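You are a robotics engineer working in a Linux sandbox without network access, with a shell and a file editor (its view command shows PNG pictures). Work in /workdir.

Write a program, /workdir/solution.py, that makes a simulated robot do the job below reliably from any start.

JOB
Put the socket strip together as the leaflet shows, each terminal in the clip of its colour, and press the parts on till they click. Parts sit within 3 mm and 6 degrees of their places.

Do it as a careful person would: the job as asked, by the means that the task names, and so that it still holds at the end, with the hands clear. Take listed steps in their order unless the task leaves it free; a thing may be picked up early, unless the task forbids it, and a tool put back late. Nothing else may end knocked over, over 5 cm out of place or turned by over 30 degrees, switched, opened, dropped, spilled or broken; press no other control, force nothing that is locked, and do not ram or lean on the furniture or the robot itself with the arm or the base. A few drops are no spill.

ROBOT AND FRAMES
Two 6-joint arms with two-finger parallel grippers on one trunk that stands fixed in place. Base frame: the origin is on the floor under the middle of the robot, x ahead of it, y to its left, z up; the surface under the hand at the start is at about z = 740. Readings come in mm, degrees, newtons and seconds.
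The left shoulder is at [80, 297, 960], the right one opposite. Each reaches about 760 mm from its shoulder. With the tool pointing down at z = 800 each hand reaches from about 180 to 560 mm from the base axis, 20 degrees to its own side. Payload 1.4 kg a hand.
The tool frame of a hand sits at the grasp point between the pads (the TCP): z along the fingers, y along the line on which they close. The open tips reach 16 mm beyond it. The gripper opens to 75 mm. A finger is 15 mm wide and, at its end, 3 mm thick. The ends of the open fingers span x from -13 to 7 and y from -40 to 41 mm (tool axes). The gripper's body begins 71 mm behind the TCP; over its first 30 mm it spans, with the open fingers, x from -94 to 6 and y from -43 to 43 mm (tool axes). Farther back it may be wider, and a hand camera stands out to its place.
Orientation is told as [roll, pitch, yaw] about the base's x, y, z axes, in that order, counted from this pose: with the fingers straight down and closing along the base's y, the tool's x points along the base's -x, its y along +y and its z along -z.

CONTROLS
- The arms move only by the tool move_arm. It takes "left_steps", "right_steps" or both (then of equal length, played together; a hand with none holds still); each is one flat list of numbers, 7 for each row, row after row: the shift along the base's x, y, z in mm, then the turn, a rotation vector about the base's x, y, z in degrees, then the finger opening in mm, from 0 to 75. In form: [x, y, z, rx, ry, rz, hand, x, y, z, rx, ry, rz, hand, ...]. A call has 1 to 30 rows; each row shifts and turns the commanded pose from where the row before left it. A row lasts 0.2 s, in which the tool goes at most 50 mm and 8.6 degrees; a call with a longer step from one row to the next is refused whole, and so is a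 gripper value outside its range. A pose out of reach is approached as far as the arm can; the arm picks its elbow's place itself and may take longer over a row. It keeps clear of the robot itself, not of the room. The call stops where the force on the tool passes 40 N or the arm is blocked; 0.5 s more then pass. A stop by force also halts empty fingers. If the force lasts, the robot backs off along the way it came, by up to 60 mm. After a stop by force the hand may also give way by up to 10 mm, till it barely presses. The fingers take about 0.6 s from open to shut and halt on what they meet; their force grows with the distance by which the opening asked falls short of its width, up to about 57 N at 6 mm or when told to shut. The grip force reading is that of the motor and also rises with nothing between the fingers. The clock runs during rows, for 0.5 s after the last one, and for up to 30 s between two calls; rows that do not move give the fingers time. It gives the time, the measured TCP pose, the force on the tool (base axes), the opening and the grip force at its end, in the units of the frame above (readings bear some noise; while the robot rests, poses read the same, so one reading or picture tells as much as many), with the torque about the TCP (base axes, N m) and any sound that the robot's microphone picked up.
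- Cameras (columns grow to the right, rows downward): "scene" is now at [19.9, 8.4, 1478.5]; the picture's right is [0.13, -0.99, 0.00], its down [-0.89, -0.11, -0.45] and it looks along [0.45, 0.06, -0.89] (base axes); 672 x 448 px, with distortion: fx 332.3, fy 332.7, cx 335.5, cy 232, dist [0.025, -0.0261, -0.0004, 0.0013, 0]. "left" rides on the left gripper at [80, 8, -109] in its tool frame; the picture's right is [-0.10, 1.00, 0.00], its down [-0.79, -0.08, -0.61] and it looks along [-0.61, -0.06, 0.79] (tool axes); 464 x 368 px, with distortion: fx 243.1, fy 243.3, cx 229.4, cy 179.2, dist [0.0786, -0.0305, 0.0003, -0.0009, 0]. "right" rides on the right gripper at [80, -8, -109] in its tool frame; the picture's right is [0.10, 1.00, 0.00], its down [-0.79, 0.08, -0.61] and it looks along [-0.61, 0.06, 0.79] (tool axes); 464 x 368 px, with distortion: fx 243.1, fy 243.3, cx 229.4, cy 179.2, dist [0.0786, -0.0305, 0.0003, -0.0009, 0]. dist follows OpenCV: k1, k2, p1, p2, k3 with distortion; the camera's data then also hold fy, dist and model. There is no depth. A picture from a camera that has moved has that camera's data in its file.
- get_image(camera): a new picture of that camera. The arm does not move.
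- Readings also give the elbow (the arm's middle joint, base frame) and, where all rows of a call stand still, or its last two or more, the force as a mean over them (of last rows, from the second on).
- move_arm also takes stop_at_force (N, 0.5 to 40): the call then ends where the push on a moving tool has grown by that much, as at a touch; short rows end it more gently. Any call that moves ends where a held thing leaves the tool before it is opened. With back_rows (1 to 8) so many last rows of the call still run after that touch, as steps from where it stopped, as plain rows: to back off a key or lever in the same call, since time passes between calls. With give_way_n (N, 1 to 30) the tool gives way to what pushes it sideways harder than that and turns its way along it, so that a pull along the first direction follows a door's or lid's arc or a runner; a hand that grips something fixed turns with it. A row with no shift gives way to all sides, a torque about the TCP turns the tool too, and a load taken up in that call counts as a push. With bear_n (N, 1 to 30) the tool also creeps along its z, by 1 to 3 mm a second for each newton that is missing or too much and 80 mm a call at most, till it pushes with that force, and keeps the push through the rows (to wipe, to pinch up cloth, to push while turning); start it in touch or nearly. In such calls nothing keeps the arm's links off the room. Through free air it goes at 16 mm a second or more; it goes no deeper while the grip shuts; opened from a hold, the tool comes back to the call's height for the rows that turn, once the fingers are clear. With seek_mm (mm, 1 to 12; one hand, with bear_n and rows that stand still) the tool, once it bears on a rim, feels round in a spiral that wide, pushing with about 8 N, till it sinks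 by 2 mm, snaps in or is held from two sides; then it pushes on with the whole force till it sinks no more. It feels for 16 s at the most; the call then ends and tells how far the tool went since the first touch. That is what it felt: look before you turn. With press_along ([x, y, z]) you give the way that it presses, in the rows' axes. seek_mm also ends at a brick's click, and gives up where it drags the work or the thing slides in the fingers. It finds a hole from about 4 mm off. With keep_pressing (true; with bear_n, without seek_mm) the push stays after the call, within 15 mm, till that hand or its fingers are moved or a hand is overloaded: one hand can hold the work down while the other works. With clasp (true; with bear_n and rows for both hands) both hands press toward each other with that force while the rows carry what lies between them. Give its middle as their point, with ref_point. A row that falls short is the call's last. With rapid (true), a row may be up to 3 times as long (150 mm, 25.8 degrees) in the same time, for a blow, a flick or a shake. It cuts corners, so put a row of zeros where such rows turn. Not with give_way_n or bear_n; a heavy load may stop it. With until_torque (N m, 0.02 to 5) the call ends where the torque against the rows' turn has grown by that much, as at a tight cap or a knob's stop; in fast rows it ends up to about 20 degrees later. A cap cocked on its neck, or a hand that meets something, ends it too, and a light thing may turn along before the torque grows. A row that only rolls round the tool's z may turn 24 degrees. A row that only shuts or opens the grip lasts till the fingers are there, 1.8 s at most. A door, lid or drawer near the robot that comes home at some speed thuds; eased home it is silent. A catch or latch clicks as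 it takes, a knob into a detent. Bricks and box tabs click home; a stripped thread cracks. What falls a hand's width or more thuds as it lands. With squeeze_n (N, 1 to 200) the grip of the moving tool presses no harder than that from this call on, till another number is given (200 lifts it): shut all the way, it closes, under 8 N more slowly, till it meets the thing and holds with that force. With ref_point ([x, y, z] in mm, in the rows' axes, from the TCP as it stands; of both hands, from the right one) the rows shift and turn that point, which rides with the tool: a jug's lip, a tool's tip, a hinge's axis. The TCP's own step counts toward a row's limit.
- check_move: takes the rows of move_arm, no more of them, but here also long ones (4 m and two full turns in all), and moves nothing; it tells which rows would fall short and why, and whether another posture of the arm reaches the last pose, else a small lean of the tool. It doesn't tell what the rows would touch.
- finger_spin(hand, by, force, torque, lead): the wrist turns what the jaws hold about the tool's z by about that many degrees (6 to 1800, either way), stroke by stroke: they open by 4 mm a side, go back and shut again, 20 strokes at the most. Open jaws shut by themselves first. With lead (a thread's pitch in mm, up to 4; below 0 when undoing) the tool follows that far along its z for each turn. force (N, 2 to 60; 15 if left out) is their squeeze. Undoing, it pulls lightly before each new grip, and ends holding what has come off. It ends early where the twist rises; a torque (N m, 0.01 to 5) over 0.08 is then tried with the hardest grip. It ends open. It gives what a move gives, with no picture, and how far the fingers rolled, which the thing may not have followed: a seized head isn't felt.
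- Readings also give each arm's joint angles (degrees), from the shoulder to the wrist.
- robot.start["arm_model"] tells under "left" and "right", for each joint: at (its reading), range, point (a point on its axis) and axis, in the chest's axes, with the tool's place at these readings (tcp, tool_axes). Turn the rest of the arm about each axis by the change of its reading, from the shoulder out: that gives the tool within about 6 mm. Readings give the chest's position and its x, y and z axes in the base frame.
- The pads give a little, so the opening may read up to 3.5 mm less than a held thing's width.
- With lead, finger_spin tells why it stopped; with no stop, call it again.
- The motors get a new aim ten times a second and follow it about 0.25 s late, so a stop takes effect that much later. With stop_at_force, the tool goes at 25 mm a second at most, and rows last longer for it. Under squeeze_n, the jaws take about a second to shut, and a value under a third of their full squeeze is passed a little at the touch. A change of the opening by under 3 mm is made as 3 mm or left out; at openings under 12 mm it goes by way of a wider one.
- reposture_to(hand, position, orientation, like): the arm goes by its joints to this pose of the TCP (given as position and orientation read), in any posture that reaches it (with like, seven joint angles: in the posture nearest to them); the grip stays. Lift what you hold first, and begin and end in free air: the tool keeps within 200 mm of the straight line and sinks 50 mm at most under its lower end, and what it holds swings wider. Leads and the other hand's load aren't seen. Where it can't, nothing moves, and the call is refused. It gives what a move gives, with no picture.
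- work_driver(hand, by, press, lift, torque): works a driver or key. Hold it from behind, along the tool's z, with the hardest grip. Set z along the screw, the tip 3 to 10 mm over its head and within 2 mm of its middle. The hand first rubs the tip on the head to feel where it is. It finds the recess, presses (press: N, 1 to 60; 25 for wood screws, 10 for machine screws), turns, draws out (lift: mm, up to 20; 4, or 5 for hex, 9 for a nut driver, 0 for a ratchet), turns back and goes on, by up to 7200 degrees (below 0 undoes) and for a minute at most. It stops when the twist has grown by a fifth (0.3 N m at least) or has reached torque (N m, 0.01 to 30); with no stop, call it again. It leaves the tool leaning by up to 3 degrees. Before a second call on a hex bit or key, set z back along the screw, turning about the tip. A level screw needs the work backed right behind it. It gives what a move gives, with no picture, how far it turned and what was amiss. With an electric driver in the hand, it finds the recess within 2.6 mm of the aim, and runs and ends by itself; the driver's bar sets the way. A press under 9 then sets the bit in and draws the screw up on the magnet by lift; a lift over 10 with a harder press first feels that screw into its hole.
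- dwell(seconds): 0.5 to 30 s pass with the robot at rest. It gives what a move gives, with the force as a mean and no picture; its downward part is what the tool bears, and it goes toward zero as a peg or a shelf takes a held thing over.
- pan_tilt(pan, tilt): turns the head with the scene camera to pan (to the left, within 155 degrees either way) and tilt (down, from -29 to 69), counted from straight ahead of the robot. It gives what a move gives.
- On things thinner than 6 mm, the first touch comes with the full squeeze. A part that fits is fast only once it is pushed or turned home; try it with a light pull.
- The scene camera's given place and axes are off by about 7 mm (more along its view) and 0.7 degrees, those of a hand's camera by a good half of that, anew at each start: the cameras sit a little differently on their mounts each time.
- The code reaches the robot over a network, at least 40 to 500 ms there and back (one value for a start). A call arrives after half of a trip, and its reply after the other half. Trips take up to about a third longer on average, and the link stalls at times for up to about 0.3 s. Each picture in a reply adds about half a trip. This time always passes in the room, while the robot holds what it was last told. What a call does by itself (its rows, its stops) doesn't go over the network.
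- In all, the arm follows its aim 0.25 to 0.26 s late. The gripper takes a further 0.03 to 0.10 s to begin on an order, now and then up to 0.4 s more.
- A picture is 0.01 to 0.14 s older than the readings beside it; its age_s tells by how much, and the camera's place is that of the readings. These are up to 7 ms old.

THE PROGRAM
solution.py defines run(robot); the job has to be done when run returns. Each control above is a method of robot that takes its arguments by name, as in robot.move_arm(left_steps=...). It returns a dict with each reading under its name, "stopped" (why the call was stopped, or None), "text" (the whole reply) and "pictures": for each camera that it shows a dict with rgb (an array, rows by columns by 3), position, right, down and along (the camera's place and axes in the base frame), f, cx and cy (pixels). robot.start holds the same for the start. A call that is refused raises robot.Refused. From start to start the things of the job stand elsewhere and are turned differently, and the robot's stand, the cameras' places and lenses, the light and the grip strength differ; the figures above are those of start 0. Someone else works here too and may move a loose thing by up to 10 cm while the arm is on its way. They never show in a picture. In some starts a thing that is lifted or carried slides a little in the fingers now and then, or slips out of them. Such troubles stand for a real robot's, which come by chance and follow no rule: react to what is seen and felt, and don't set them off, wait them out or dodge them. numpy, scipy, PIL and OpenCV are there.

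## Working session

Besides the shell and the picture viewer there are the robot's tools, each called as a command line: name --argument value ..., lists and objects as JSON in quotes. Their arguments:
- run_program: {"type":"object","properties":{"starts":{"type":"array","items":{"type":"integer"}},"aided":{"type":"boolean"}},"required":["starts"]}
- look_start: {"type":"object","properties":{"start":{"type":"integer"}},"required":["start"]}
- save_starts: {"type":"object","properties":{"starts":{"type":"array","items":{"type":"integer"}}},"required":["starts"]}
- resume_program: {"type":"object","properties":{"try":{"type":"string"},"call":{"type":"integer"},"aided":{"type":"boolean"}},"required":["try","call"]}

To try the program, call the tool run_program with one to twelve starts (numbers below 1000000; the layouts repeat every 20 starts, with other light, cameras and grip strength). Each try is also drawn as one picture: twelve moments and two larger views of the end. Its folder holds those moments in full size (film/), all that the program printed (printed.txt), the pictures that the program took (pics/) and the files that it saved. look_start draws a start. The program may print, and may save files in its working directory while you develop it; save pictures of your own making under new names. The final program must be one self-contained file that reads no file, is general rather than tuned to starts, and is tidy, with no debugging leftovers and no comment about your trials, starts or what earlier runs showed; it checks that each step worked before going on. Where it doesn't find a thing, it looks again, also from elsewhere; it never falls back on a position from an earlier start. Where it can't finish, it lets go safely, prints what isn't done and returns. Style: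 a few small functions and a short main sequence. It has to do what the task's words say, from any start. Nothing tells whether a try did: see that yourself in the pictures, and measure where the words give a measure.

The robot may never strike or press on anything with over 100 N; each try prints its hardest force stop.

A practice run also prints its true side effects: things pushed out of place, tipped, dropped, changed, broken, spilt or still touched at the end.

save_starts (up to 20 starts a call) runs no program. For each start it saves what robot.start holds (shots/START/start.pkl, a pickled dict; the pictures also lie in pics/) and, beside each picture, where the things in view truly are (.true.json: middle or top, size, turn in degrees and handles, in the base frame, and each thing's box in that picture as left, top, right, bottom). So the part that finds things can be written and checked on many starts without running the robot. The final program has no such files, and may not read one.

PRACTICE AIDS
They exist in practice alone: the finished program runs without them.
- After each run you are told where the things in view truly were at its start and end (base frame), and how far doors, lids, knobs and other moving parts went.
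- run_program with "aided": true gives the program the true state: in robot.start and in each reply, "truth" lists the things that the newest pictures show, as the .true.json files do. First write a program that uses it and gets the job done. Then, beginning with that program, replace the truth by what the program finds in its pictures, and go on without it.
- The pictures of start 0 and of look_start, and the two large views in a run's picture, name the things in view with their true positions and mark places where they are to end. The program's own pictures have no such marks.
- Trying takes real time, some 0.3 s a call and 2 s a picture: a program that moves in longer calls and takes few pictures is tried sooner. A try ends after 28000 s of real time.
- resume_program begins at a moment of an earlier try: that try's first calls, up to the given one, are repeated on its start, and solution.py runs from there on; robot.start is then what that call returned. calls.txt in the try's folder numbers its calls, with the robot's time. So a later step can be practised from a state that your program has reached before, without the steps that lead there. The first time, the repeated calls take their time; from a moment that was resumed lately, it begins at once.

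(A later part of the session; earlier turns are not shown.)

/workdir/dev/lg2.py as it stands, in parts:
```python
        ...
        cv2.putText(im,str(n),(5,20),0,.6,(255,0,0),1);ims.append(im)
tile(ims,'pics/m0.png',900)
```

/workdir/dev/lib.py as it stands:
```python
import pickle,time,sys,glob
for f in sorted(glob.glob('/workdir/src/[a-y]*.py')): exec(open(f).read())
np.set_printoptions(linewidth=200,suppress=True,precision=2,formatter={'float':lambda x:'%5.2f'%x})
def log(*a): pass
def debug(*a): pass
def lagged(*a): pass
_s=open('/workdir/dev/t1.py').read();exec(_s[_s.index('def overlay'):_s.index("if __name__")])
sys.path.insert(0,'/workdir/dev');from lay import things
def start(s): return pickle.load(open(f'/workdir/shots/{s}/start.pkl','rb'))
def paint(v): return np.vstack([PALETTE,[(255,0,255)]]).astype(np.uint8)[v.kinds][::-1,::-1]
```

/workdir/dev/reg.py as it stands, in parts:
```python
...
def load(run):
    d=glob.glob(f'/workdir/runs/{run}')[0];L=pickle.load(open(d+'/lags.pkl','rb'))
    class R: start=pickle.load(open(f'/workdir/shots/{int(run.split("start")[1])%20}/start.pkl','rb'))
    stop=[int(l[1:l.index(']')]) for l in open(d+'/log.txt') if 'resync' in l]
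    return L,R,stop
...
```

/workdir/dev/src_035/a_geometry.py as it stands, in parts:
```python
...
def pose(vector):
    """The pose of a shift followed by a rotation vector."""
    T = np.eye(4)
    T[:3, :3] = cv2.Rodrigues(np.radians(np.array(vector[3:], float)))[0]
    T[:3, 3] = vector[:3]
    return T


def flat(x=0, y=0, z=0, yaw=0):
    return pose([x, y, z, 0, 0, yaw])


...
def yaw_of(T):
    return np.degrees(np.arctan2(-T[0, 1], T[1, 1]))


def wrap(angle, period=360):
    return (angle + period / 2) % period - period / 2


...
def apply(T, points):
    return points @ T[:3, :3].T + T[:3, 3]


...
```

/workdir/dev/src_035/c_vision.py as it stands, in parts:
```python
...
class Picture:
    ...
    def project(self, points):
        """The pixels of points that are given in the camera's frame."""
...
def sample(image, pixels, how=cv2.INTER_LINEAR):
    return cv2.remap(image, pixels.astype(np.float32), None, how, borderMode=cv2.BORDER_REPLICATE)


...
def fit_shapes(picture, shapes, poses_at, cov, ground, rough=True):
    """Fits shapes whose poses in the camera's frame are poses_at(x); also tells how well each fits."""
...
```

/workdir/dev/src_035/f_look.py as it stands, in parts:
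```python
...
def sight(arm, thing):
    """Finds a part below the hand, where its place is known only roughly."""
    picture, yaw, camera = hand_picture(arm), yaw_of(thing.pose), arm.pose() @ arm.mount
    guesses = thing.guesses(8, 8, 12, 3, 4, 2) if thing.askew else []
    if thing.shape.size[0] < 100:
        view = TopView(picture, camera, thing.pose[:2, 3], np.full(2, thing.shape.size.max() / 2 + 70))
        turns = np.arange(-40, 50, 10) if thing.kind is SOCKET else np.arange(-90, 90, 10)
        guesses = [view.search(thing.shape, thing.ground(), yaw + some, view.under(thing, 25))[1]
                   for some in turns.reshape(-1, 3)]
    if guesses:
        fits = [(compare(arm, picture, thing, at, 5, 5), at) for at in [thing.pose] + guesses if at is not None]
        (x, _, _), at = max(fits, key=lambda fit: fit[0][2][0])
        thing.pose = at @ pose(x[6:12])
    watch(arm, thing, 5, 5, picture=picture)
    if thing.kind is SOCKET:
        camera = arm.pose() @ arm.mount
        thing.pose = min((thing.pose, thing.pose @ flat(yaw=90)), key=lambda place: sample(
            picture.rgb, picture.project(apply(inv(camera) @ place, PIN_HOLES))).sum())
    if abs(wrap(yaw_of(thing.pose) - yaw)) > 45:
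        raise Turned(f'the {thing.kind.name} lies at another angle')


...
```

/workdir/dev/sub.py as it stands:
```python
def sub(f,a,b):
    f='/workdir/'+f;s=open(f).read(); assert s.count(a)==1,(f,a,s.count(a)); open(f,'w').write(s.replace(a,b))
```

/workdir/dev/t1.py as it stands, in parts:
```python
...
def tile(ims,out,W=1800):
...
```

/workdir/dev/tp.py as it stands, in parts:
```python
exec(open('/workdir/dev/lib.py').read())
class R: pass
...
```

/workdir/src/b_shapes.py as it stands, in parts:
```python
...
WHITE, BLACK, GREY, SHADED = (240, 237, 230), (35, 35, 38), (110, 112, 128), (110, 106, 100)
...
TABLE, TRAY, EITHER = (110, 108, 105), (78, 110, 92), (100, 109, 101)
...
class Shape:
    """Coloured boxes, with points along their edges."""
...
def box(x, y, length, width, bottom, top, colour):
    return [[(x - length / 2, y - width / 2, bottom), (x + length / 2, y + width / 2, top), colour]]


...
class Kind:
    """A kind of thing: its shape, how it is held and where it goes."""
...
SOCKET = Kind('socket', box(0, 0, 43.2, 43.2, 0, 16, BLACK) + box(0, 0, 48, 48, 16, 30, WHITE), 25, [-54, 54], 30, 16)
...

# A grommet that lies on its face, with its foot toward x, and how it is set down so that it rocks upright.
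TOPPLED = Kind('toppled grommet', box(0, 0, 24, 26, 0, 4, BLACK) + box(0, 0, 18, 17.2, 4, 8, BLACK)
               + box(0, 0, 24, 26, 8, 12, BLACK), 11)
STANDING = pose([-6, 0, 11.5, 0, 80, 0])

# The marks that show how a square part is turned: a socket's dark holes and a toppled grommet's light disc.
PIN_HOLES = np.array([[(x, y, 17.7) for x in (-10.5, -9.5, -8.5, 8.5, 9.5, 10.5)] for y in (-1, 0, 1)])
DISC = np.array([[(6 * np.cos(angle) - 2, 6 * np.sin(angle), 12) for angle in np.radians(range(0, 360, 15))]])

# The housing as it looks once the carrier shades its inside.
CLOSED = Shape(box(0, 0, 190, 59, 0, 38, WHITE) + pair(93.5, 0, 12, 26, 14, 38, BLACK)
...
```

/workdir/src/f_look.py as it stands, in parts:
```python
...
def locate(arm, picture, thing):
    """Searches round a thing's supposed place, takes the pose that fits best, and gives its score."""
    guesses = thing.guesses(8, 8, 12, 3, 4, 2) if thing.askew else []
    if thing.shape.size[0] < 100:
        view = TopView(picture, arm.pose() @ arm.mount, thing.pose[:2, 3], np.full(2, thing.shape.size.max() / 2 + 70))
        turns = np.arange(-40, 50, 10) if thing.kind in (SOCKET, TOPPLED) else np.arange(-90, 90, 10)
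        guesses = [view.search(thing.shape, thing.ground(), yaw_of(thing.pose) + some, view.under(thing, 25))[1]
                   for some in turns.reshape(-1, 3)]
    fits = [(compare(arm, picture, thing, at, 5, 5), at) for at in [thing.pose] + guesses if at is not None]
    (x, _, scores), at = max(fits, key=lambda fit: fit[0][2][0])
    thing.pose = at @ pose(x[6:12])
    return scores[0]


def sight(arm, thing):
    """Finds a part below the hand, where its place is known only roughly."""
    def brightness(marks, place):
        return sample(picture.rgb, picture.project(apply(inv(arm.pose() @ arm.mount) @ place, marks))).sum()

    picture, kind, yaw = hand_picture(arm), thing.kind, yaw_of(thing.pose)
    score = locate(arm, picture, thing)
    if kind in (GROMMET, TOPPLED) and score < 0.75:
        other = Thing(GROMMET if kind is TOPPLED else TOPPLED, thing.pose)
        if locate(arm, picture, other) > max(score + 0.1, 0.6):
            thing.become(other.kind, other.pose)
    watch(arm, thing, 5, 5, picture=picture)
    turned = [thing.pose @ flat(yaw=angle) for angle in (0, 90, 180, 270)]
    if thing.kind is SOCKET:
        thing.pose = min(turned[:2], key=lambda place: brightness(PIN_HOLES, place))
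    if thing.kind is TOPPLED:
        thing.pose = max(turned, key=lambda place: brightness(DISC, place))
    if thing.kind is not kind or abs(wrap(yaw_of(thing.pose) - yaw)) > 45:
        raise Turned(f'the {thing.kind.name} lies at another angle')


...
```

run_program --starts '[3,12]' --aided true

```text
start 3: the program ran to its end; ended at 311 s after 142 calls; force stops 0; side effects: none; picture: runs/036_start3/film.png
truly, at the start (base frame, mm): socket housing middle [503.0, 50.0, 759.0], turned -59.0 degrees; cable grommet middle [478.0, 371.0, 756.0], turned -88.0 degrees; cable grommet middle [482.0, 281.0, 756.0], turned -88.0 degrees; brown terminal middle [413.0, 253.0, 752.0], turned -88.0 degrees; green terminal middle [407.0, 393.0, 752.0], turned -88.0 degrees; blue terminal middle [410.0, 323.0, 752.0], turned -88.0 degrees; carrier frame middle [585.0, 331.0, 751.0], turned -88.0 degrees; socket module middle [478.0, -164.0, 759.0], turned -99.0 degrees; socket module middle [453.0, -322.0, 759.0], turned -99.0 degrees; switch module middle [465.0, -243.0, 757.0], turned -99.0 degrees; switch rocker middle [393.0, -191.0, 750.0], turned -99.0 degrees; switch rocker middle [380.0, -270.0, 750.0], turned -99.0 degrees; cover frame middle [559.0, -258.0, 750.0], turned -99.0 degrees; green module tray middle [485.0, -247.0, 746.0], turned -99.0 degrees; green terminal tray middle [510.0, 327.0, 746.0], turned -88.0 degrees
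truly, at the end (base frame, mm): socket housing middle [514.0, 50.0, 759.0], turned -58.0 degrees; cable grommet middle [478.0, 371.0, 756.0], turned -88.0 degrees; cable grommet middle [483.0, 264.0, 750.0], turned -91.0 degrees; brown terminal middle [487.0, 92.0, 753.0], turned -56.0 degrees; green terminal middle [514.0, 50.0, 753.0], turned -57.0 degrees; blue terminal middle [540.0, 8.0, 753.0], turned -58.0 degrees; carrier frame middle [585.0, 331.0, 751.0], turned -88.0 degrees; socket module middle [478.0, -164.0, 759.0], turned -99.0 degrees; socket module middle [453.0, -322.0, 759.0], turned -99.0 degrees; switch module middle [465.0, -243.0, 757.0], turned -99.0 degrees; switch rocker middle [393.0, -191.0, 750.0], turned -99.0 degrees; switch rocker middle [380.0, -270.0, 750.0], turned -99.0 degrees; cover frame middle [559.0, -258.0, 750.0], turned -99.0 degrees; green terminal tray middle [510.0, 327.0, 746.0], turned -88.0 degrees; socket leaflet middle [780.0, 60.0, 873.0], turned -90.0 degrees; green module tray middle [485.0, -247.0, 746.0], turned -99.0 degrees
recover: the toppled grommet lies at another angle
recover: the toppled grommet lies at another angle
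recover: the toppled grommet lies at another angle
recover: the toppled grommet lies at another angle
recover: the toppled grommet lies at another angle
recover: the toppled grommet lies at another angle
recover: the toppled grommet lies at another angle
recover: the toppled grommet lies at another angle
recover: the toppled grommet lies at another angle
recover: the toppled grommet lies at another angle

start 12: the program ran to its end; ended at 343 s after 149 calls; force stops 0; side effects: none; picture: runs/036_start12/film.png
truly, at the start (base frame, mm): socket housing middle [471.0, 168.0, 759.0], turned -122.0 degrees; cable grommet middle [457.0, 508.0, 756.0], turned -99.0 degrees; cable grommet middle [443.0, 419.0, 756.0], turned -99.0 degrees; brown terminal middle [370.0, 405.0, 752.0], turned -99.0 degrees; green terminal middle [391.0, 543.0, 752.0], turned -99.0 degrees; blue terminal middle [381.0, 474.0, 752.0], turned -99.0 degrees; carrier frame middle [554.0, 448.0, 751.0], turned -99.0 degrees; socket module middle [476.0, -28.0, 759.0], turned -100.0 degrees; socket module middle [447.0, -185.0, 759.0], turned -100.0 degrees; switch module middle [461.0, -107.0, 757.0], turned -100.0 degrees; switch rocker middle [390.0, -53.0, 750.0], turned -100.0 degrees; switch rocker middle [375.0, -131.0, 750.0], turned -100.0 degrees; cover frame middle [555.0, -124.0, 750.0], turned -100.0 degrees; green terminal tray middle [479.0, 459.0, 746.0], turned -99.0 degrees; green module tray middle [481.0, -110.0, 746.0], turned -100.0 degrees; spray rose middle [640.0, -455.0, 754.0], turned -90.0 degrees
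truly, at the end (base frame, mm): socket housing middle [480.0, 174.0, 759.0], turned -121.0 degrees; cable grommet middle [457.0, 508.0, 756.0], turned -99.0 degrees; cable grommet middle [447.0, 434.0, 750.0], turned 17.0 degrees; brown terminal middle [506.0, 216.0, 753.0], turned -120.0 degrees; green terminal middle [480.0, 174.0, 753.0], turned -122.0 degrees; blue terminal middle [454.0, 131.0, 753.0], turned -122.0 degrees; carrier frame middle [554.0, 448.0, 751.0], turned -99.0 degrees; socket module middle [476.0, -28.0, 759.0], turned -100.0 degrees; socket module middle [447.0, -185.0, 759.0], turned -100.0 degrees; switch module middle [461.0, -107.0, 757.0], turned -100.0 degrees; switch rocker middle [390.0, -53.0, 750.0], turned -100.0 degrees; switch rocker middle [375.0, -131.0, 750.0], turned -100.0 degrees; cover frame middle [555.0, -124.0, 750.0], turned -100.0 degrees; green terminal tray middle [480.0, 459.0, 746.0], turned -99.0 degrees; socket leaflet middle [777.0, 156.0, 873.0], turned -90.0 degrees; spray rose middle [640.0, -455.0, 754.0], turned -90.0 degrees
recover: the grommet lies at another angle
recover: the toppled grommet lies at another angle
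recover: the toppled grommet lies at another angle
recover: the toppled grommet lies at another angle
recover: the grommet lies at another angle
recover: the toppled grommet lies at another angle
recover: the toppled grommet lies at another angle
recover: the toppled grommet lies at another angle
recover: the toppled grommet lies at another angle
recover: the toppled grommet lies at another angle
```

```bash
cd /workdir; for s in 3 12; do echo == $s; sed -n '/TRUTH knocked/,$p' runs/036_start$s/log.txt | grep -v "   fit" | grep -v "survey [hcrs]" | cut -c1-200 | head -32; done; sed -n '/TRUTH knocked/,$p' runs/036_start3/log.txt | grep "   fit" | cut -c1-200 | head -24
```

```text
== 3
[118] TRUTH knocked ([478.0, 371.0, 756.0], -88.0, 0) ([483.0, 264.0, 750.0], -91.0, 90) est ('g', array([463., 277.]), -89) ('g', array([462., 364.]), -90)
[122] survey grommet 0.90 [462.14 363.7  744.  ] -90.00
[122] survey grommet 0.89 [462.13 254.51 744.  ] -120.00
[122] === move grommet left 3.00 [462.13 254.51] [502.5 395. ] [ -0. -15. -30.]
[124] MISHAP recover the toppled grommet lies at another angle
[124] === move toppled grommet left 4.00 [466.39 262.39] [465. 260.] [  0.   -15.     1.67]
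[126] MISHAP recover the toppled grommet lies at another angle
[126] === move toppled grommet left 7.00 [465.88 260.81] [465. 260.] [  0.   -15.    90.59]
[128] MISHAP recover the toppled grommet lies at another angle
[128] === move toppled grommet left 8.00 [464.66 257.15] [438.  247.3] [  0. -40. -90.]
[130] MISHAP recover the toppled grommet lies at another angle
[130] === move toppled grommet left 7.00 [465.25 256.84] [465. 260.] [ -0.   -15.    92.28]
[132] MISHAP recover the toppled grommet lies at another angle
[132] === move toppled grommet left 11.00 [463.57 257.01] [430.5 269.8] [  0. -40. -86.]
[134] MISHAP recover the toppled grommet lies at another angle
[134] === move toppled grommet left 7.00 [464.04 252.95] [465.  252.5] [  0.   -15.    93.22]
[136] MISHAP recover the toppled grommet lies at another angle
[136] === move toppled grommet left 11.00 [465.74 253.49] [445.5 232.3] [ -0.   -40.   -84.54]
[138] MISHAP recover the toppled grommet lies at another angle
[138] === move toppled grommet left 7.00 [464.77 250.44] [465.  252.5] [  0.   -15.    93.25]
[140] MISHAP recover the toppled grommet lies at another angle
[140] === move toppled grommet left 11.00 [464.15 250.58] [453.  224.8] [ -0.   -40.   -85.89]
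[142] MISHAP recover the toppled grommet lies at another angle
[142] RESULT 0 False
== 12
[107] TRUTH knocked ([457.0, 508.0, 756.0], -99.0, 0) ([446.0, 436.0, 750.0], -94.0, 90) est ('g', array([447., 429.]), -99) ('g', array([460., 518.]), -105)
[111] survey grommet 0.87 [445.07 442.37 744.  ] -105.00
[111] survey grommet 0.87 [459.63 517.56 744.  ] -105.00
[111] === move grommet left 3.00 [445.07 442.37] [457.5 485. ] [ -0. -15. -15.]
[113] MISHAP recover the grommet lies at another angle
[113] === move grommet left 3.00 [441.63 446.89] [435.  477.5] [  0.   -15.    80.77]
[115] MISHAP recover the toppled grommet lies at another angle
[115] === move toppled grommet left 7.00 [450.36 446.49] [450.  447.5] [ -0.   -15.    -9.19]
[121] grasp err [ 1.03 -0.95 -1.51  0.    0.02 -0.18]
[123] grasp err [-0.63 -1.53 -1.23 -0.09  0.08 -0.21]
[125] grasp err [-0.56 -1.46 -0.88 -0.13  0.12 -0.26]
[126] closed 22.60 24.0
[132] === move toppled grommet left 8.57 [450.  447.5] [447.  452.7] [ -0. -40.  30.]
[135] MISHAP recover the toppled grommet lies at another angle
[135] === move toppled grommet left 7.00 [451.67 448.05] [450.  447.5] [  0.   -15.   119.88]
[137] MISHAP recover the toppled grommet lies at another angle
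[137] === move toppled grommet left 8.56 [450.81 444.93] [447.  452.7] [ -0.   -40.   -59.77]
[139] MISHAP recover the grommet lies at another angle
[139] === move grommet left 3.00 [444.61 450.78] [442.5 582.5] [  0.   -15.    29.16]
[141] MISHAP recover the toppled grommet lies at another angle
[141] === move toppled grommet left 8.57 [452.01 446.03] [447.  452.7] [ -0.   -40.   -60.38]
[143] MISHAP recover the toppled grommet lies at another angle
[143] === move toppled grommet left 7.00 [446.94 449.95] [450.  447.5] [  0.   -15.   118.47]
[145] MISHAP recover the toppled grommet lies at another angle
[145] === move toppled grommet left 8.58 [448.52 448.43] [447.  452.7] [ -0.   -40.   -60.46]
[147] MISHAP recover the toppled grommet lies at another angle
[147] === move toppled grommet left 7.00 [445.44 451.68] [442.5 455. ] [  0.   -15.   118.87]
[149] MISHAP recover the toppled grommet lies at another angle
[149] RESULT 0 False
[124]    fit 66 grommet [ 0.09 -0.01 -0.06 -0.04 -0.06  0.05 -4.9  -5.36 -0.   -0.   -0.   -2.03] score [0.22] [65.]
[124]    fit 67 grommet [ 0.01  0.04  0.02 -0.01  0.   -0.03 -0.75 -0.27  0.    0.   -0.    2.13] score [0.35] [62.]
[124]    fit 68 grommet [ 0.04  0.03 -0.04 -0.02  0.01 -0.01  1.54 -2.22  0.    0.    0.    0.18] score [0.35] [58.]
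[124]    fit 69 grommet [ 0.01 -0.   -0.1  -0.05  0.    0.04  3.4  -3.6  -0.    0.   -0.   -4.52] score [0.26] [75.]
[124]    fit 70 grommet [ 0.    0.03  0.01  0.02 -0.03 -0.16  0.98  0.77  0.    0.    0.    9.62] score [0.33] [77.]
[124]    fit 71 grommet [-0.02  0.01  0.    0.01 -0.   -0.    0.92 -0.12  0.    0.    0.    0.34] score [0.31] [71.]
[124]    fit 72 grommet [-0.03 -0.03  0.05  0.05 -0.    0.1   2.34  1.5  -0.    0.    0.   -4.24] score [0.31] [71.]
[124]    fit 73 toppled grommet [ 0.05  0.01  0.07  0.04 -0.03 -0.22 -3.27 -1.85  0.    0.   -0.   14.79] score [0.33] [64.]
[124]    fit 74 toppled grommet [ -0.03  -0.19   0.04   0.04   0.02   0.34   0.42  -2.14  -0.    -0.    -0.   -19.03] score [0.7] [79.]
[124]    fit 75 toppled grommet [ 0.07  0.06 -0.01  0.02 -0.06 -0.25  0.31 -2.24  0.    0.    0.   15.88] score [0.45] [62.]
[124]    fit 76 toppled grommet [ 0.03  0.05 -0.01  0.02 -0.04  0.04 -0.14 -2.43  0.   -0.    0.   -0.43] score [0.52] [63.]
[124]    fit 77 toppled grommet [-0.   -0.1  -0.    0.02 -0.02  0.02  0.22 -0.11 -0.   -0.   -0.   -1.43] score [0.72] [66.]
[126]    fit 78 toppled grommet [-0.03 -0.1  -0.02  0.02 -0.    0.01 -1.3   0.35 -0.    0.   -0.   -0.86] score [0.64] [64.]
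[126]    fit 79 toppled grommet [ 0.06 -0.08 -0.01  0.05 -0.04 -0.4   0.83 -0.46 -0.   -0.    0.   17.38] score [0.65] [64.]
[126]    fit 80 toppled grommet [ -0.02  -0.11   0.01   0.02  -0.02   0.26   0.46  -1.15  -0.    -0.    -0.   -10.1 ] score [0.62] [64.]
[126]    fit 81 toppled grommet [ -0.05  -0.11   0.02   0.    -0.02   0.47   0.35  -1.29  -0.    -0.    -0.   -18.68] score [0.61] [64.]
[126]    fit 82 grommet [ 0.06  0.04 -0.12 -0.04 -0.04  0.06  4.47  5.23 -0.   -0.    0.    1.29] score [0.32] [65.]
[126]    fit 83 grommet [-0.06 -0.06  0.02 -0.02 -0.03  0.18  0.16 -1.58 -0.    0.    0.   -6.82] score [0.54] [61.]
[126]    fit 84 grommet [ 0.01  0.01 -0.02 -0.01 -0.01 -0.04 -0.46  1.02  0.    0.    0.    2.56] score [0.26] [71.]
[126]    fit 85 grommet [ -0.04   0.03  -0.02  -0.04  -0.01   0.27  -0.75   1.5    0.     0.    -0.   -10.03] score [0.27] [72.]
[126]    fit 86 grommet [-0.06  0.01 -0.   -0.01  0.06 -0.14 -4.08  2.03  0.    0.    0.    2.62] score [0.27] [63.]
[126]    fit 87 grommet [-0.02  0.    0.05  0.    0.01 -0.19 -2.9   0.64  0.    0.   -0.    6.48] score [0.32] [68.]
[126]    fit 88 grommet [ 0.02 -0.02 -0.    0.   -0.05 -0.16  0.06 -0.34 -0.   -0.   -0.    8.62] score [0.57] [61.]
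[126]    fit 89 toppled grommet [ 0.   -0.1  -0.01  0.03 -0.02 -0.03  0.11 -0.37 -0.    0.   -0.    1.53] score [0.66] [64.]
```

```bash
cd /workdir; cat > dev/lg3.py <<'E'
import sys
runs=sys.argv[1:]
exec(open('/workdir/dev/lib.py').read())
ims=[]
for r in runs:
    F=pickle.load(open(f'runs/{r}/fits.pkl','rb'));last={}
    for f in F:
        if f[1]=='toppled grommet': last[f[0]]=f
    for n,name,d,mask,boxes,poses,g in list(last.values())[:7]:
        p=Picture(d);T=poses[0]
        g=np.stack(np.meshgrid(np.arange(-20,20,.2),-np.arange(-20,20,.2),[12]),-1)[:,:,0]
        im=sample(p.rgb,p.project(apply(T,g)),cv2.INTER_CUBIC)
        im=np.clip(255*(np.maximum(im,0)/255.)**0.6,0,255).astype(np.uint8).copy()
        for v in (-12,0,12):
            k=int((v+20)*5);im[k,::4]=(255,255,0);im[::4,k]=(255,255,0)
        cv2.putText(im,str(n),(5,20),0,.6,(255,0,0),1);ims.append(im)
tile(ims,'pics/m0.png',1400)
E
python dev/lg3.py 036_start3 036_start12
```

```text
(no output)
```

View /workdir/pics/m0.png

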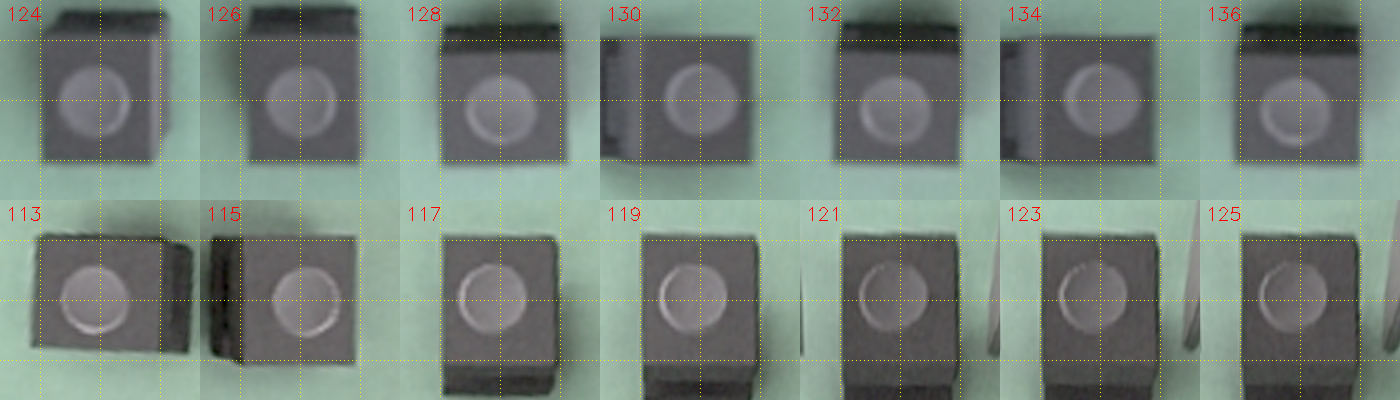

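```bash
cd /workdir; cat > dev/lg4.py <<'E'
import sys
exec(open('/workdir/dev/lib.py').read())
LY=Shape(box(-.9,0,22.2,26,0,4,BLACK)+box(-.9,0,22.2,26,8,12,BLACK)+box(-1.5,0,21,17.2,4,8,BLACK))
ring=lambda r: np.array([[(r*np.cos(a)-2,r*np.sin(a),12) for a in np.radians(range(0,360,15))]])
for r,truth in (('035_start39',lambda n:-92),('036_start3',lambda n:90),('036_start12',lambda n:-94 if n<130 else 30)):
    F=pickle.load(open(f'runs/{r}/fits.pkl','rb'));last={}
    for f in F:
        if f[1]=='toppled grommet' or (r[2]=='5' and f[1]=='grommet' and f[0]>146): last[f[0]]=f
    for n,name,d,mask,boxes,poses,g in list(last.values())[:16]:
        p=Picture(d);p.mask=mask;T=poses[0]
        def fit(at,s=2,t=2):
            x,cov,fo,ex=fit_shapes(p,[LY],lambda x:[at@pose(x)],np.diag([s,s,1,.3,.3,t])**2.,TRAY)
            return fo[0]/(ex[0]+3),at@pose(x)
        if r[2]=='5': T=max((fit(T@flat(0,0,0,y),6,8) for y in range(0,90,15)),key=lambda f:f[0])[1]
        T=T@flat(yaw=90*round(wrap(truth(n)-yaw_of(p.pose@T))/90))
        out=[]
        for a in (0,180,90,270):
            s,U=fit(T@flat(yaw=a))
            b=lambda q:sample(p.rgb,p.project(apply(U,ring(q)))).mean()
            out.append((s,np.log(b(5.8)/b(7.8))))
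        out=np.array(out);m=out[:,0]+3*out[:,1]
        print(r,n,'view',int(wrap(yaw_of(p.pose@T)-np.degrees(np.arctan2(*p.pose[:2,2][::-1])))),'score',out[:,0],'ring',out[:,1]*10,'OK' if out[:,1].argmax()==0 else '--','OK' if m.argmax()==0 else '--')
E
python dev/lg4.py
```

```text
035_start39 152 view -73 score [ 0.69  0.69  0.62  0.58] ring [ 3.06  0.93  0.81  2.73] OK OK
035_start39 158 view -74 score [ 0.64  0.66  0.64  0.58] ring [ 5.95  0.42  0.69  0.83] OK OK
035_start39 160 view -176 score [ 0.87  0.90  0.53  0.54] ring [ 4.85  0.38  0.82  0.79] OK OK
035_start39 162 view -86 score [ 0.68  0.70  0.62  0.58] ring [ 5.58  0.66  0.78  0.83] OK OK
035_start39 164 view -176 score [ 0.85  0.90  0.49  0.51] ring [ 4.78  0.40  0.93  0.88] OK OK
035_start39 170 view -74 score [ 0.70  0.70  0.68  0.63] ring [ 3.15  0.90  0.80  3.09] OK OK
035_start39 176 view -73 score [ 0.71  0.71  0.63  0.58] ring [ 2.77  0.92  0.74  2.92] -- OK
035_start39 182 view -74 score [ 0.67  0.67  0.58  0.53] ring [ 3.11  0.85  0.75  3.12] -- OK
035_start39 188 view -71 score [ 0.70  0.69  0.57  0.55] ring [ 3.33  0.89  0.94  3.42] -- OK
036_start3 124 view 126 score [ 0.66  0.69  0.51  0.58] ring [ 3.19  3.02  1.59  0.89] OK OK
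036_start3 126 view 94 score [ 0.80  0.77  0.60  0.66] ring [ 3.46  2.39  1.67  0.72] OK OK
036_start3 128 view 5 score [ 0.88  0.77  0.58  0.59] ring [ 2.19  3.39  0.63  0.74] -- --
036_start3 130 view -175 score [ 0.93  0.91  0.59  0.59] ring [ 4.47  2.53  1.06  2.99] OK OK
036_start3 132 view 6 score [ 0.88  0.77  0.49  0.50] ring [ 2.11  3.52  0.58  0.67] -- --
036_start3 134 view -178 score [ 0.94  0.92  0.58  0.58] ring [ 4.26  2.72  1.16  3.16] OK OK
036_start3 136 view 6 score [ 0.88  0.77  0.54  0.53] ring [ 1.84  3.78  0.22  0.49] -- --
036_start3 138 view -178 score [ 0.88  0.87  0.54  0.54] ring [ 3.94  2.51  0.92  3.03] OK OK
036_start3 140 view 6 score [ 0.89  0.78  0.55  0.54] ring [ 1.89  3.60  0.54  0.67] -- --
036_start3 142 view -178 score [ 0.79  0.76  0.56  0.56] ring [ 3.99  2.46  0.86  3.11] OK OK
036_start12 113 view -77 score [ 0.69  0.71  0.62  0.58] ring [ 5.92  0.28  0.87  0.68] OK OK
036_start12 115 view -176 score [ 0.82  0.90  0.54  0.45] ring [ 4.37  0.06  0.74  0.67] OK OK
036_start12 117 view -85 score [ 0.65  0.66  0.63  0.61] ring [ 5.55  0.54  0.70  0.96] OK OK
036_start12 119 view -85 score [ 0.68  0.63  0.66  0.64] ring [ 5.61  0.60  0.60  0.82] OK OK
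036_start12 121 view -86 score [ 0.62  0.61  0.57  0.55] ring [ 4.89  0.22  0.54  0.83] OK OK
036_start12 123 view -86 score [ 0.63  0.63  0.53  0.53] ring [ 4.86  0.11  0.51  1.04] OK OK
036_start12 125 view -86 score [ 0.63  0.63  0.62  0.54] ring [ 5.08  0.40  0.70  0.91] OK OK
036_start12 135 view 2 score [ 0.91  0.83  0.48  0.52] ring [ 0.12  3.57  0.58  0.31] -- --
036_start12 137 view -86 score [ 0.77  0.77  0.61  0.58] ring [ 2.30  3.01  0.61  1.46] -- --
036_start12 139 view 94 score [ 0.73  0.73  0.47  0.46] ring [ 4.56  2.91  1.43  0.66] OK OK
036_start12 141 view 4 score [ 0.91  0.79  0.45  0.48] ring [ 2.41  3.85  1.63  0.77] -- --
036_start12 143 view 92 score [ 0.65  0.71  0.60  0.60] ring [ 5.52  2.36  5.14  1.33] OK OK
036_start12 145 view -85 score [ 0.85  0.85  0.59  0.55] ring [ 3.01  2.95  0.60  1.25] OK OK
036_start12 147 view 92 score [ 0.74  0.74  0.58  0.61] ring [ 4.95  2.08  5.35  1.29] -- OK
036_start12 149 view -87 score [ 0.83  0.83  0.68  0.58] ring [ 2.98  3.11  0.79  1.25] -- --
```

```bash
cd /workdir; cat > dev/lg5.py <<'E'
import sys
exec(open('/workdir/dev/lib.py').read())
ims=[]
LY=Shape(box(-.4,0,23.2,26,0,4,BLACK)+box(-.4,0,23.2,26,8,12,BLACK)+box(-1.5,0,21,17.2,4,8,BLACK))
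A=np.radians(range(0,360,10))
for r,truth in (('035_start39',lambda n:-92),('036_start3',lambda n:90),('036_start12',lambda n:-94 if n<130 else 30)):
    F=pickle.load(open(f'runs/{r}/fits.pkl','rb'));last={}
    for f in F:
        if f[1]=='toppled grommet' or (r[2]=='5' and f[1]=='grommet' and 146<f[0]<163): last[f[0]]=f
    for n,name,d,mask,boxes,poses,g in list(last.values())[:16]:
        p=Picture(d);p.mask=mask;T=poses[0]
        def fit(at,s=2,t=2):
            x,cov,fo,ex=fit_shapes(p,[LY],lambda x:[at@pose(x)],np.diag([s,s,2,.3,.3,t])**2.,TRAY)
            return fo[0]/(ex[0]+3),at@pose(x)
        if r[2]=='5': T=max((fit(T@flat(0,0,0,y),6,8) for y in range(0,90,15)),key=lambda f:f[0])[1]
        T=T@flat(yaw=90*round(wrap(truth(n)-yaw_of(p.pose@T))/90))
        s,U=fit(T)
        def b(x,y,q): return sample(p.rgb,p.project(apply(U,np.stack([x+q*np.cos(A),y+q*np.sin(A),12+0*A],-1)[None]))).mean()
        best=max((b(x,y,q-.7)-b(x,y,q+.7),x,y,q) for x in np.arange(-4,2.1,.25) for y in np.arange(-2,2.1,.25) for q in (6.5,7))
        view=int(wrap(yaw_of(p.pose@T)-np.degrees(np.arctan2(*p.pose[:2,2][::-1]))))
        print(r,n,'view',view,'score %.2f'%s,np.array(best))
        if n in (128,130,126,135,137,139,160,158):
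            g=np.stack(np.meshgrid(np.arange(-20,20,1/8),-np.arange(-20,20,1/8),[12]),-1)[:,:,0]
            im=sample(p.rgb,p.project(apply(U,g)),cv2.INTER_CUBIC)
            im=np.clip(255*(np.maximum(im,0)/255.)**0.6,0,255).astype(np.uint8).copy()
            for v in (-12,0,12):
                k=int((v+20)*8);im[k,::6]=(255,255,0);im[::6,k]=(255,255,0)
            cv2.putText(im,f'{n} {view}',(5,20),0,.6,(255,0,0),1);ims.append(im)
tile(ims,'pics/m0.png',1300)
E
python dev/lg5.py
```

```text
035_start39 152 view -73 score 0.86 [39.21 -1.75  0.50  7.00]
035_start39 158 view -73 score 0.87 [37.34 -1.75  0.25  7.00]
035_start39 160 view -176 score 0.90 [51.38 -2.00  0.25  7.00]
035_start39 162 view -86 score 0.87 [37.31 -2.00  0.50  7.00]
036_start3 124 view 126 score 0.68 [25.53 -1.00 -0.50  7.00]
036_start3 126 view 94 score 0.78 [23.35 -0.75 -0.50  7.00]
036_start3 128 view 5 score 0.88 [25.92 -0.50 -0.25  7.00]
036_start3 130 view -175 score 0.90 [25.09 -1.00 -0.25  7.00]
036_start3 132 view 6 score 0.88 [22.87 -0.25 -0.50  7.00]
036_start3 134 view -178 score 0.93 [23.29 -1.00 -0.25  7.00]
036_start3 136 view 6 score 0.88 [23.21 -0.25 -0.25  7.00]
036_start3 138 view -178 score 0.91 [24.64 -0.75 -0.25  7.00]
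036_start3 140 view 6 score 0.74 [23.54 -0.25 -0.25  7.00]
036_start3 142 view -178 score 0.92 [24.70 -0.75 -0.25  7.00]
036_start12 113 view -77 score 0.86 [39.37 -2.00  0.25  7.00]
036_start12 115 view -176 score 0.86 [37.18 -2.00  0.25  7.00]
036_start12 117 view -85 score 0.85 [39.59 -2.00  0.25  7.00]
036_start12 119 view -85 score 0.91 [39.35 -1.75  0.25  7.00]
036_start12 121 view -86 score 0.84 [26.84 -2.00  0.75  7.00]
036_start12 123 view -86 score 0.86 [28.30 -1.75  0.50  7.00]
036_start12 125 view -86 score 0.86 [26.90 -1.75  0.75  7.00]
036_start12 135 view 2 score 0.92 [31.46  0.00  0.50  7.00]
036_start12 137 view -86 score 0.88 [45.40 -0.75  0.50  7.00]
036_start12 139 view 94 score 0.82 [45.95 -1.25 -0.25  7.00]
036_start12 141 view 4 score 0.92 [40.25 -0.50  0.25  7.00]
036_start12 143 view 92 score 0.75 [37.04 -1.25  0.00  7.00]
036_start12 145 view -85 score 0.84 [44.18 -0.50  0.50  7.00]
036_start12 147 view 92 score 0.72 [42.09 -1.00  0.25  6.50]
036_start12 149 view -87 score 0.81 [43.28 -0.75  0.50  7.00]
```

View /workdir/pics/m0.png

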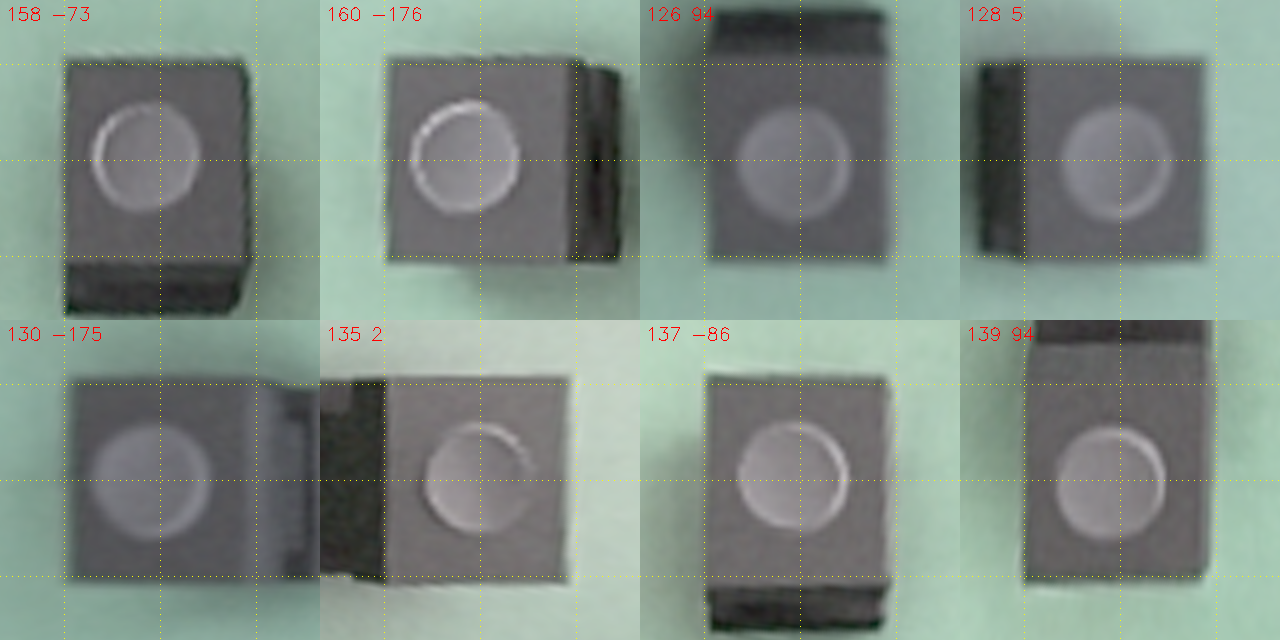

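```bash
cd /workdir; cat > dev/lg6.py <<'E'
import sys
exec(open('/workdir/dev/lib.py').read())
np.set_printoptions(formatter={'float':lambda x:'%4.2f'%x if abs(x)<1 else '%3.0f'%x})
LY=Shape(box(-.5,0,23,26,0,4,BLACK)+box(-.5,0,23,26,8,12,BLACK)+box(-1.5,0,21,17.2,4,8,BLACK))
for r,truth in (('035_start39',lambda n:-92),('036_start3',lambda n:90),('036_start12',lambda n:-94 if n<130 else 30)):
    F=pickle.load(open(f'runs/{r}/fits.pkl','rb'));last={}
    for f in F:
        if f[1]=='toppled grommet' or (r[2]=='5' and f[1]=='grommet' and 146<f[0]<171): last[f[0]]=f
    for n,name,d,mask,boxes,poses,g in list(last.values())[:16]:
        p=Picture(d);p.mask=mask;T=poses[0]
        def fit(at,s=2,t=2):
            x,cov,fo,ex=fit_shapes(p,[LY],lambda x:[at@pose(x)],np.diag([s,s,1.5,.3,.3,t])**2.,TRAY)
            return fo[0]/(ex[0]+3),at@pose(x)
        if r[2]=='5': T=max((fit(T@flat(0,0,0,y),6,8) for y in range(0,90,15)),key=lambda f:f[0])[1]
        T=T@flat(yaw=90*round(wrap(truth(n)-yaw_of(p.pose@T))/90))
        fits=[fit(T@flat(yaw=a)) for a in (0,180,90,270)]
        view=int(wrap(yaw_of(p.pose@T)-np.degrees(np.arctan2(*p.pose[:2,2][::-1]))))
        U=min(fits,key=lambda f:inv(f[1])[0,3])[1]
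        pts=np.array([[(-12,y,z) for y in range(-6,7,2)] for z in range(11,0,-1)])
        prof=sample(p.rgb,p.project(apply(U,pts))).mean((1,2))
        print(r[4:],n,'view %4d'%view,np.array([f[0] for f in fits]),prof)
E
python dev/lg6.py
```

```text
start39 152 view  -73 [0.85 0.85 0.54 0.56] [ 26  25  25  20  16  15  15  16  16  16  21]
start39 158 view  -74 [0.87 0.87 0.68 0.67] [ 24  24  23  20  16  15  15  16  16  15  19]
start39 160 view -176 [0.90 0.89 0.61 0.61] [ 29  27  22  17  12  10  12  15  15  13  14]
start39 162 view  -86 [0.88 0.88 0.63 0.61] [ 27  24  23  19  15  15  16  16  16  17  24]
start39 164 view -176 [0.92 0.90 0.55 0.54] [ 24  23  19  13   8   5   8  12  12  11  13]
start39 170 view  -73 [0.87 0.87 0.63 0.62] [ 28  26  25  21  18  17  17  17  18  18  24]
start3 124 view  126 [0.70 0.70 0.53 0.56] [ 32  27  23  20  18  16  16  16  17  22  31]
start3 126 view   94 [0.80 0.79 0.62 0.66] [ 29  24  21  19  17  15  14  15  15  19  28]
start3 128 view    5 [0.88 0.82 0.59 0.58] [ 24  19  18  17  16  15  14  13  12  13  19]
start3 130 view -175 [0.90 0.91 0.59 0.61] [ 58  52  45  42  41  36  26  39  50  47  42]
start3 132 view    6 [0.88 0.82 0.51 0.51] [ 19  15  14  14  13  12  12  11  10  11  15]
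start3 134 view -178 [0.92 0.92 0.59 0.56] [ 56  53  45  39  34  31  24  32  43  42  40]
start3 136 view    6 [0.89 0.82 0.55 0.55] [ 17  14  14  13  12  11  10   9   9  10  14]
start3 138 view -178 [0.90 0.92 0.56 0.56] [ 62  60  50  44  40  38  28  36  49  49  46]
start3 140 view    6 [0.83 0.77 0.53 0.55] [ 19  17  16  16  15  15  14  13  12  13  18]
start3 142 view -178 [0.93 0.91 0.56 0.56] [ 59  58  52  46  39  36  26  34  48  48  42]
start12 113 view  -77 [0.86 0.86 0.62 0.63] [ 31  29  29  24  19  18  19  20  21  21  25]
start12 115 view -176 [0.90 0.89 0.54 0.55] [ 22  21  18  13   8   4   6   9  10   9   9]
start12 117 view  -85 [0.86 0.86 0.62 0.61] [ 31  29  28  23  18  17  18  20  21  21  25]
start12 119 view  -85 [0.92 0.92 0.62 0.59] [ 31  31  30  21  14  15  14  18  23  22  22]
start12 121 view  -86 [0.83 0.83 0.56 0.50] [ 31  31  30  21  16  16  17  21  25  24  22]
start12 123 view  -86 [0.85 0.85 0.52 0.56] [ 32  32  30  20  16  17  19  23  26  25  25]
start12 125 view  -86 [0.85 0.85 0.54 0.50] [ 30  30  30  21  17  17  17  22  25  24  23]
start12 135 view    2 [0.91 0.80 0.49 0.49] [ 15  16  16  16  16  15  15  14  12  10   8]
start12 137 view  -86 [0.89 0.89 0.59 0.60] [ 27  23  24  23  21  20  19  17  13  12  19]
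start12 139 view   94 [0.73 0.74 0.48 0.46] [ 50  50  50  29  21  22  25  37  44  43  41]
start12 141 view    4 [0.91 0.84 0.48 0.49] [ 22  19  19  18  17  17  16  15  14  13  20]
start12 143 view   92 [0.73 0.73 0.61 0.62] [ 42  42  42  29  16  17  19  27  36  34  34]
start12 145 view  -85 [0.85 0.85 0.70 0.54] [ 36  26  24  22  20  19  19  16  14  13  23]
start12 147 view   92 [0.73 0.73 0.57 0.57] [ 52  52  53  38  22  24  24  32  42  41  39]
start12 149 view  -87 [0.83 0.83 0.72 0.60] [ 35  24  22  21  19  19  19  17  14  14  23]
```

```bash
cd /workdir; python - <<'E'
exec(open('dev/sub.py').read())
s=open('src/b_shapes.py').read()
a=s.index("# A grommet that lies on its face");b=s.index("# The housing as it looks")
s=s[:a]+'''# A grommet that lies on its face, with its foot toward x, and how it is set down so that it rocks upright.
TOPPLED = Kind('toppled grommet', box(0, 0, 23, 26, 0, 4, BLACK) + box(0, 0, 20, 17.2, 4, 8, BLACK)
               + box(0, 0, 23, 26, 8, 12, BLACK), 11)
STANDING = pose([-6, 0, 11.5, 0, 80, 0])

# What shows how a square part is turned: a socket's holes, and the groove that a grommet has on all sides but its top.
PIN_HOLES = np.array([[(x, y, 17.7) for x in (-10.5, -9.5, -8.5, 8.5, 9.5, 10.5)] for y in (-1, 0, 1)])
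GROOVE = np.array([[(-11.5, y, z) for y in range(-6, 7, 2)] for z in (3, 9, 5, 6, 7)])

'''+s[b:]
open('src/b_shapes.py','w').write(s)
sub('src/f_look.py',"if thing.kind in (SOCKET, TOPPLED) else np.arange","if thing.kind is SOCKET else np.arange")
sub('src/f_look.py',"marks))).sum()","marks))).mean((1, 2))")
sub('src/f_look.py','''    turned = [thing.pose @ flat(yaw=angle) for angle in (0, 90, 180, 270)]
    if thing.kind is SOCKET:
        thing.pose = min(turned[:2], key=lambda place: brightness(PIN_HOLES, place))
    if thing.kind is TOPPLED:
        thing.pose = max(turned, key=lambda place: brightness(DISC, place))
''','''    if thing.kind is SOCKET:
        thing.pose = min((thing.pose, thing.pose @ flat(yaw=90)), key=lambda place: brightness(PIN_HOLES, place).sum())
    if thing.kind is TOPPLED and (inv(thing.pose) @ arm.pose() @ arm.mount)[0, 3] < -100:
        lower, upper, *middle = brightness(GROOVE, thing.pose)
        log('groove', min(middle) / np.sqrt(lower * upper))
        thing.pose = thing.pose @ flat(yaw=180 * (min(middle) < 0.75 * np.sqrt(lower * upper)))
''')
E
dev/build.sh x10.py
```

```text
(no output)
```

run_program --starts '[3,12]' --aided true

```text
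start 3: the program ran to its end; ended at 781 s after 358 calls; force stops 0; side effects: none; picture: runs/037_start3/film.png
truly, at the start (base frame, mm): socket housing middle [503.0, 50.0, 759.0], turned -59.0 degrees; cable grommet middle [478.0, 371.0, 756.0], turned -88.0 degrees; cable grommet middle [482.0, 281.0, 756.0], turned -88.0 degrees; brown terminal middle [413.0, 253.0, 752.0], turned -88.0 degrees; green terminal middle [407.0, 393.0, 752.0], turned -88.0 degrees; blue terminal middle [410.0, 323.0, 752.0], turned -88.0 degrees; carrier frame middle [585.0, 331.0, 751.0], turned -88.0 degrees; socket module middle [478.0, -164.0, 759.0], turned -99.0 degrees; socket module middle [453.0, -322.0, 759.0], turned -99.0 degrees; switch module middle [465.0, -243.0, 757.0], turned -99.0 degrees; switch rocker middle [393.0, -191.0, 750.0], turned -99.0 degrees; switch rocker middle [380.0, -270.0, 750.0], turned -99.0 degrees; cover frame middle [559.0, -258.0, 750.0], turned -99.0 degrees; green module tray middle [485.0, -247.0, 746.0], turned -99.0 degrees; green terminal tray middle [510.0, 327.0, 746.0], turned -88.0 degrees
truly, at the end (base frame, mm): socket housing middle [511.0, 50.0, 759.0], turned -59.0 degrees; cable grommet middle [479.0, 372.0, 756.0], turned -88.0 degrees; cable grommet middle [420.0, 354.0, 750.0], turned -135.0 degrees; brown terminal middle [485.0, 93.0, 753.0], turned -57.0 degrees; green terminal middle [511.0, 50.0, 753.0], turned -58.0 degrees; blue terminal middle [537.0, 7.0, 753.0], turned -59.0 degrees; carrier frame middle [586.0, 331.0, 751.0], turned -88.0 degrees; socket module middle [478.0, -164.0, 759.0], turned -99.0 degrees; socket module middle [453.0, -322.0, 759.0], turned -99.0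 degrees; switch module middle [465.0, -243.0, 757.0], turned -99.0 degrees; switch rocker middle [393.0, -191.0, 750.0], turned -99.0 degrees; switch rocker middle [380.0, -270.0, 750.0], turned -99.0 degrees; cover frame middle [559.0, -258.0, 750.0], turned -99.0 degrees; green terminal tray middle [511.0, 328.0, 746.0], turned -88.0 degrees; green module tray middle [485.0, -247.0, 746.0], turned -99.0 degrees; spray rose middle [640.0, -555.0, 754.0], turned -90.0 degrees
recover: the toppled grommet lies at another angle
recover: the toppled grommet lies at another angle
recover: the toppled grommet lies at another angle
recover: the toppled grommet lies at another angle
recover: the toppled grommet is not where it was
recover: the toppled grommet lies at another angle
recover: the toppled grommet is not where it was
recover: the toppled grommet lies at another angle
recover: the toppled grommet is not where it was
recover: the toppled grommet lies at another angle
recover: the toppled grommet is not where it was
recover: the toppled grommet lies at another angle

start 12: the program ran to its end; ended at 772 s after 356 calls; force stops 0; side effects: none; picture: runs/037_start12/film.png
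truly, at the start (base frame, mm): socket housing middle [471.0, 168.0, 759.0], turned -122.0 degrees; cable grommet middle [457.0, 508.0, 756.0], turned -99.0 degrees; cable grommet middle [443.0, 419.0, 756.0], turned -99.0 degrees; brown terminal middle [370.0, 405.0, 752.0], turned -99.0 degrees; green terminal middle [391.0, 543.0, 752.0], turned -99.0 degrees; blue terminal middle [381.0, 474.0, 752.0], turned -99.0 degrees; carrier frame middle [554.0, 448.0, 751.0], turned -99.0 degrees; socket module middle [476.0, -28.0, 759.0], turned -100.0 degrees; socket module middle [447.0, -185.0, 759.0], turned -100.0 degrees; switch module middle [461.0, -107.0, 757.0], turned -100.0 degrees; switch rocker middle [390.0, -53.0, 750.0], turned -100.0 degrees; switch rocker middle [375.0, -131.0, 750.0], turned -100.0 degrees; cover frame middle [555.0, -124.0, 750.0], turned -100.0 degrees; green terminal tray middle [479.0, 459.0, 746.0], turned -99.0 degrees; green module tray middle [481.0, -110.0, 746.0], turned -100.0 degrees; spray rose middle [640.0, -455.0, 754.0], turned -90.0 degrees
truly, at the end (base frame, mm): socket housing middle [477.0, 170.0, 759.0], turned -122.0 degrees; cable grommet middle [452.0, 575.0, 750.0], turned 120.0 degrees; cable grommet middle [425.0, 387.0, 756.0], turned -100.0 degrees; brown terminal middle [503.0, 213.0, 753.0], turned -122.0 degrees; green terminal middle [477.0, 170.0, 753.0], turned -122.0 degrees; blue terminal middle [451.0, 128.0, 753.0], turned -122.0 degrees; carrier frame middle [555.0, 448.0, 751.0], turned -99.0 degrees; socket module middle [476.0, -28.0, 759.0], turned -100.0 degrees; socket module middle [447.0, -185.0, 759.0], turned -100.0 degrees; switch module middle [461.0, -107.0, 757.0],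 turned -100.0 degrees; switch rocker middle [390.0, -53.0, 750.0], turned -100.0 degrees; switch rocker middle [375.0, -131.0, 750.0], turned -100.0 degrees; cover frame middle [555.0, -124.0, 750.0], turned -100.0 degrees; green terminal tray middle [480.0, 459.0, 746.0], turned -98.0 degrees; socket leaflet middle [777.0, 156.0, 873.0], turned -90.0 degrees; spray rose middle [640.0, -455.0, 754.0], turned -90.0 degrees
recover: the toppled grommet lies at another angle
recover: the toppled grommet lies at another angle
recover: the toppled grommet is not where it was
recover: the toppled grommet lies at another angle
recover: the toppled grommet lies at another angle
recover: the toppled grommet lies at another angle
recover: the toppled grommet lies at another angle
```

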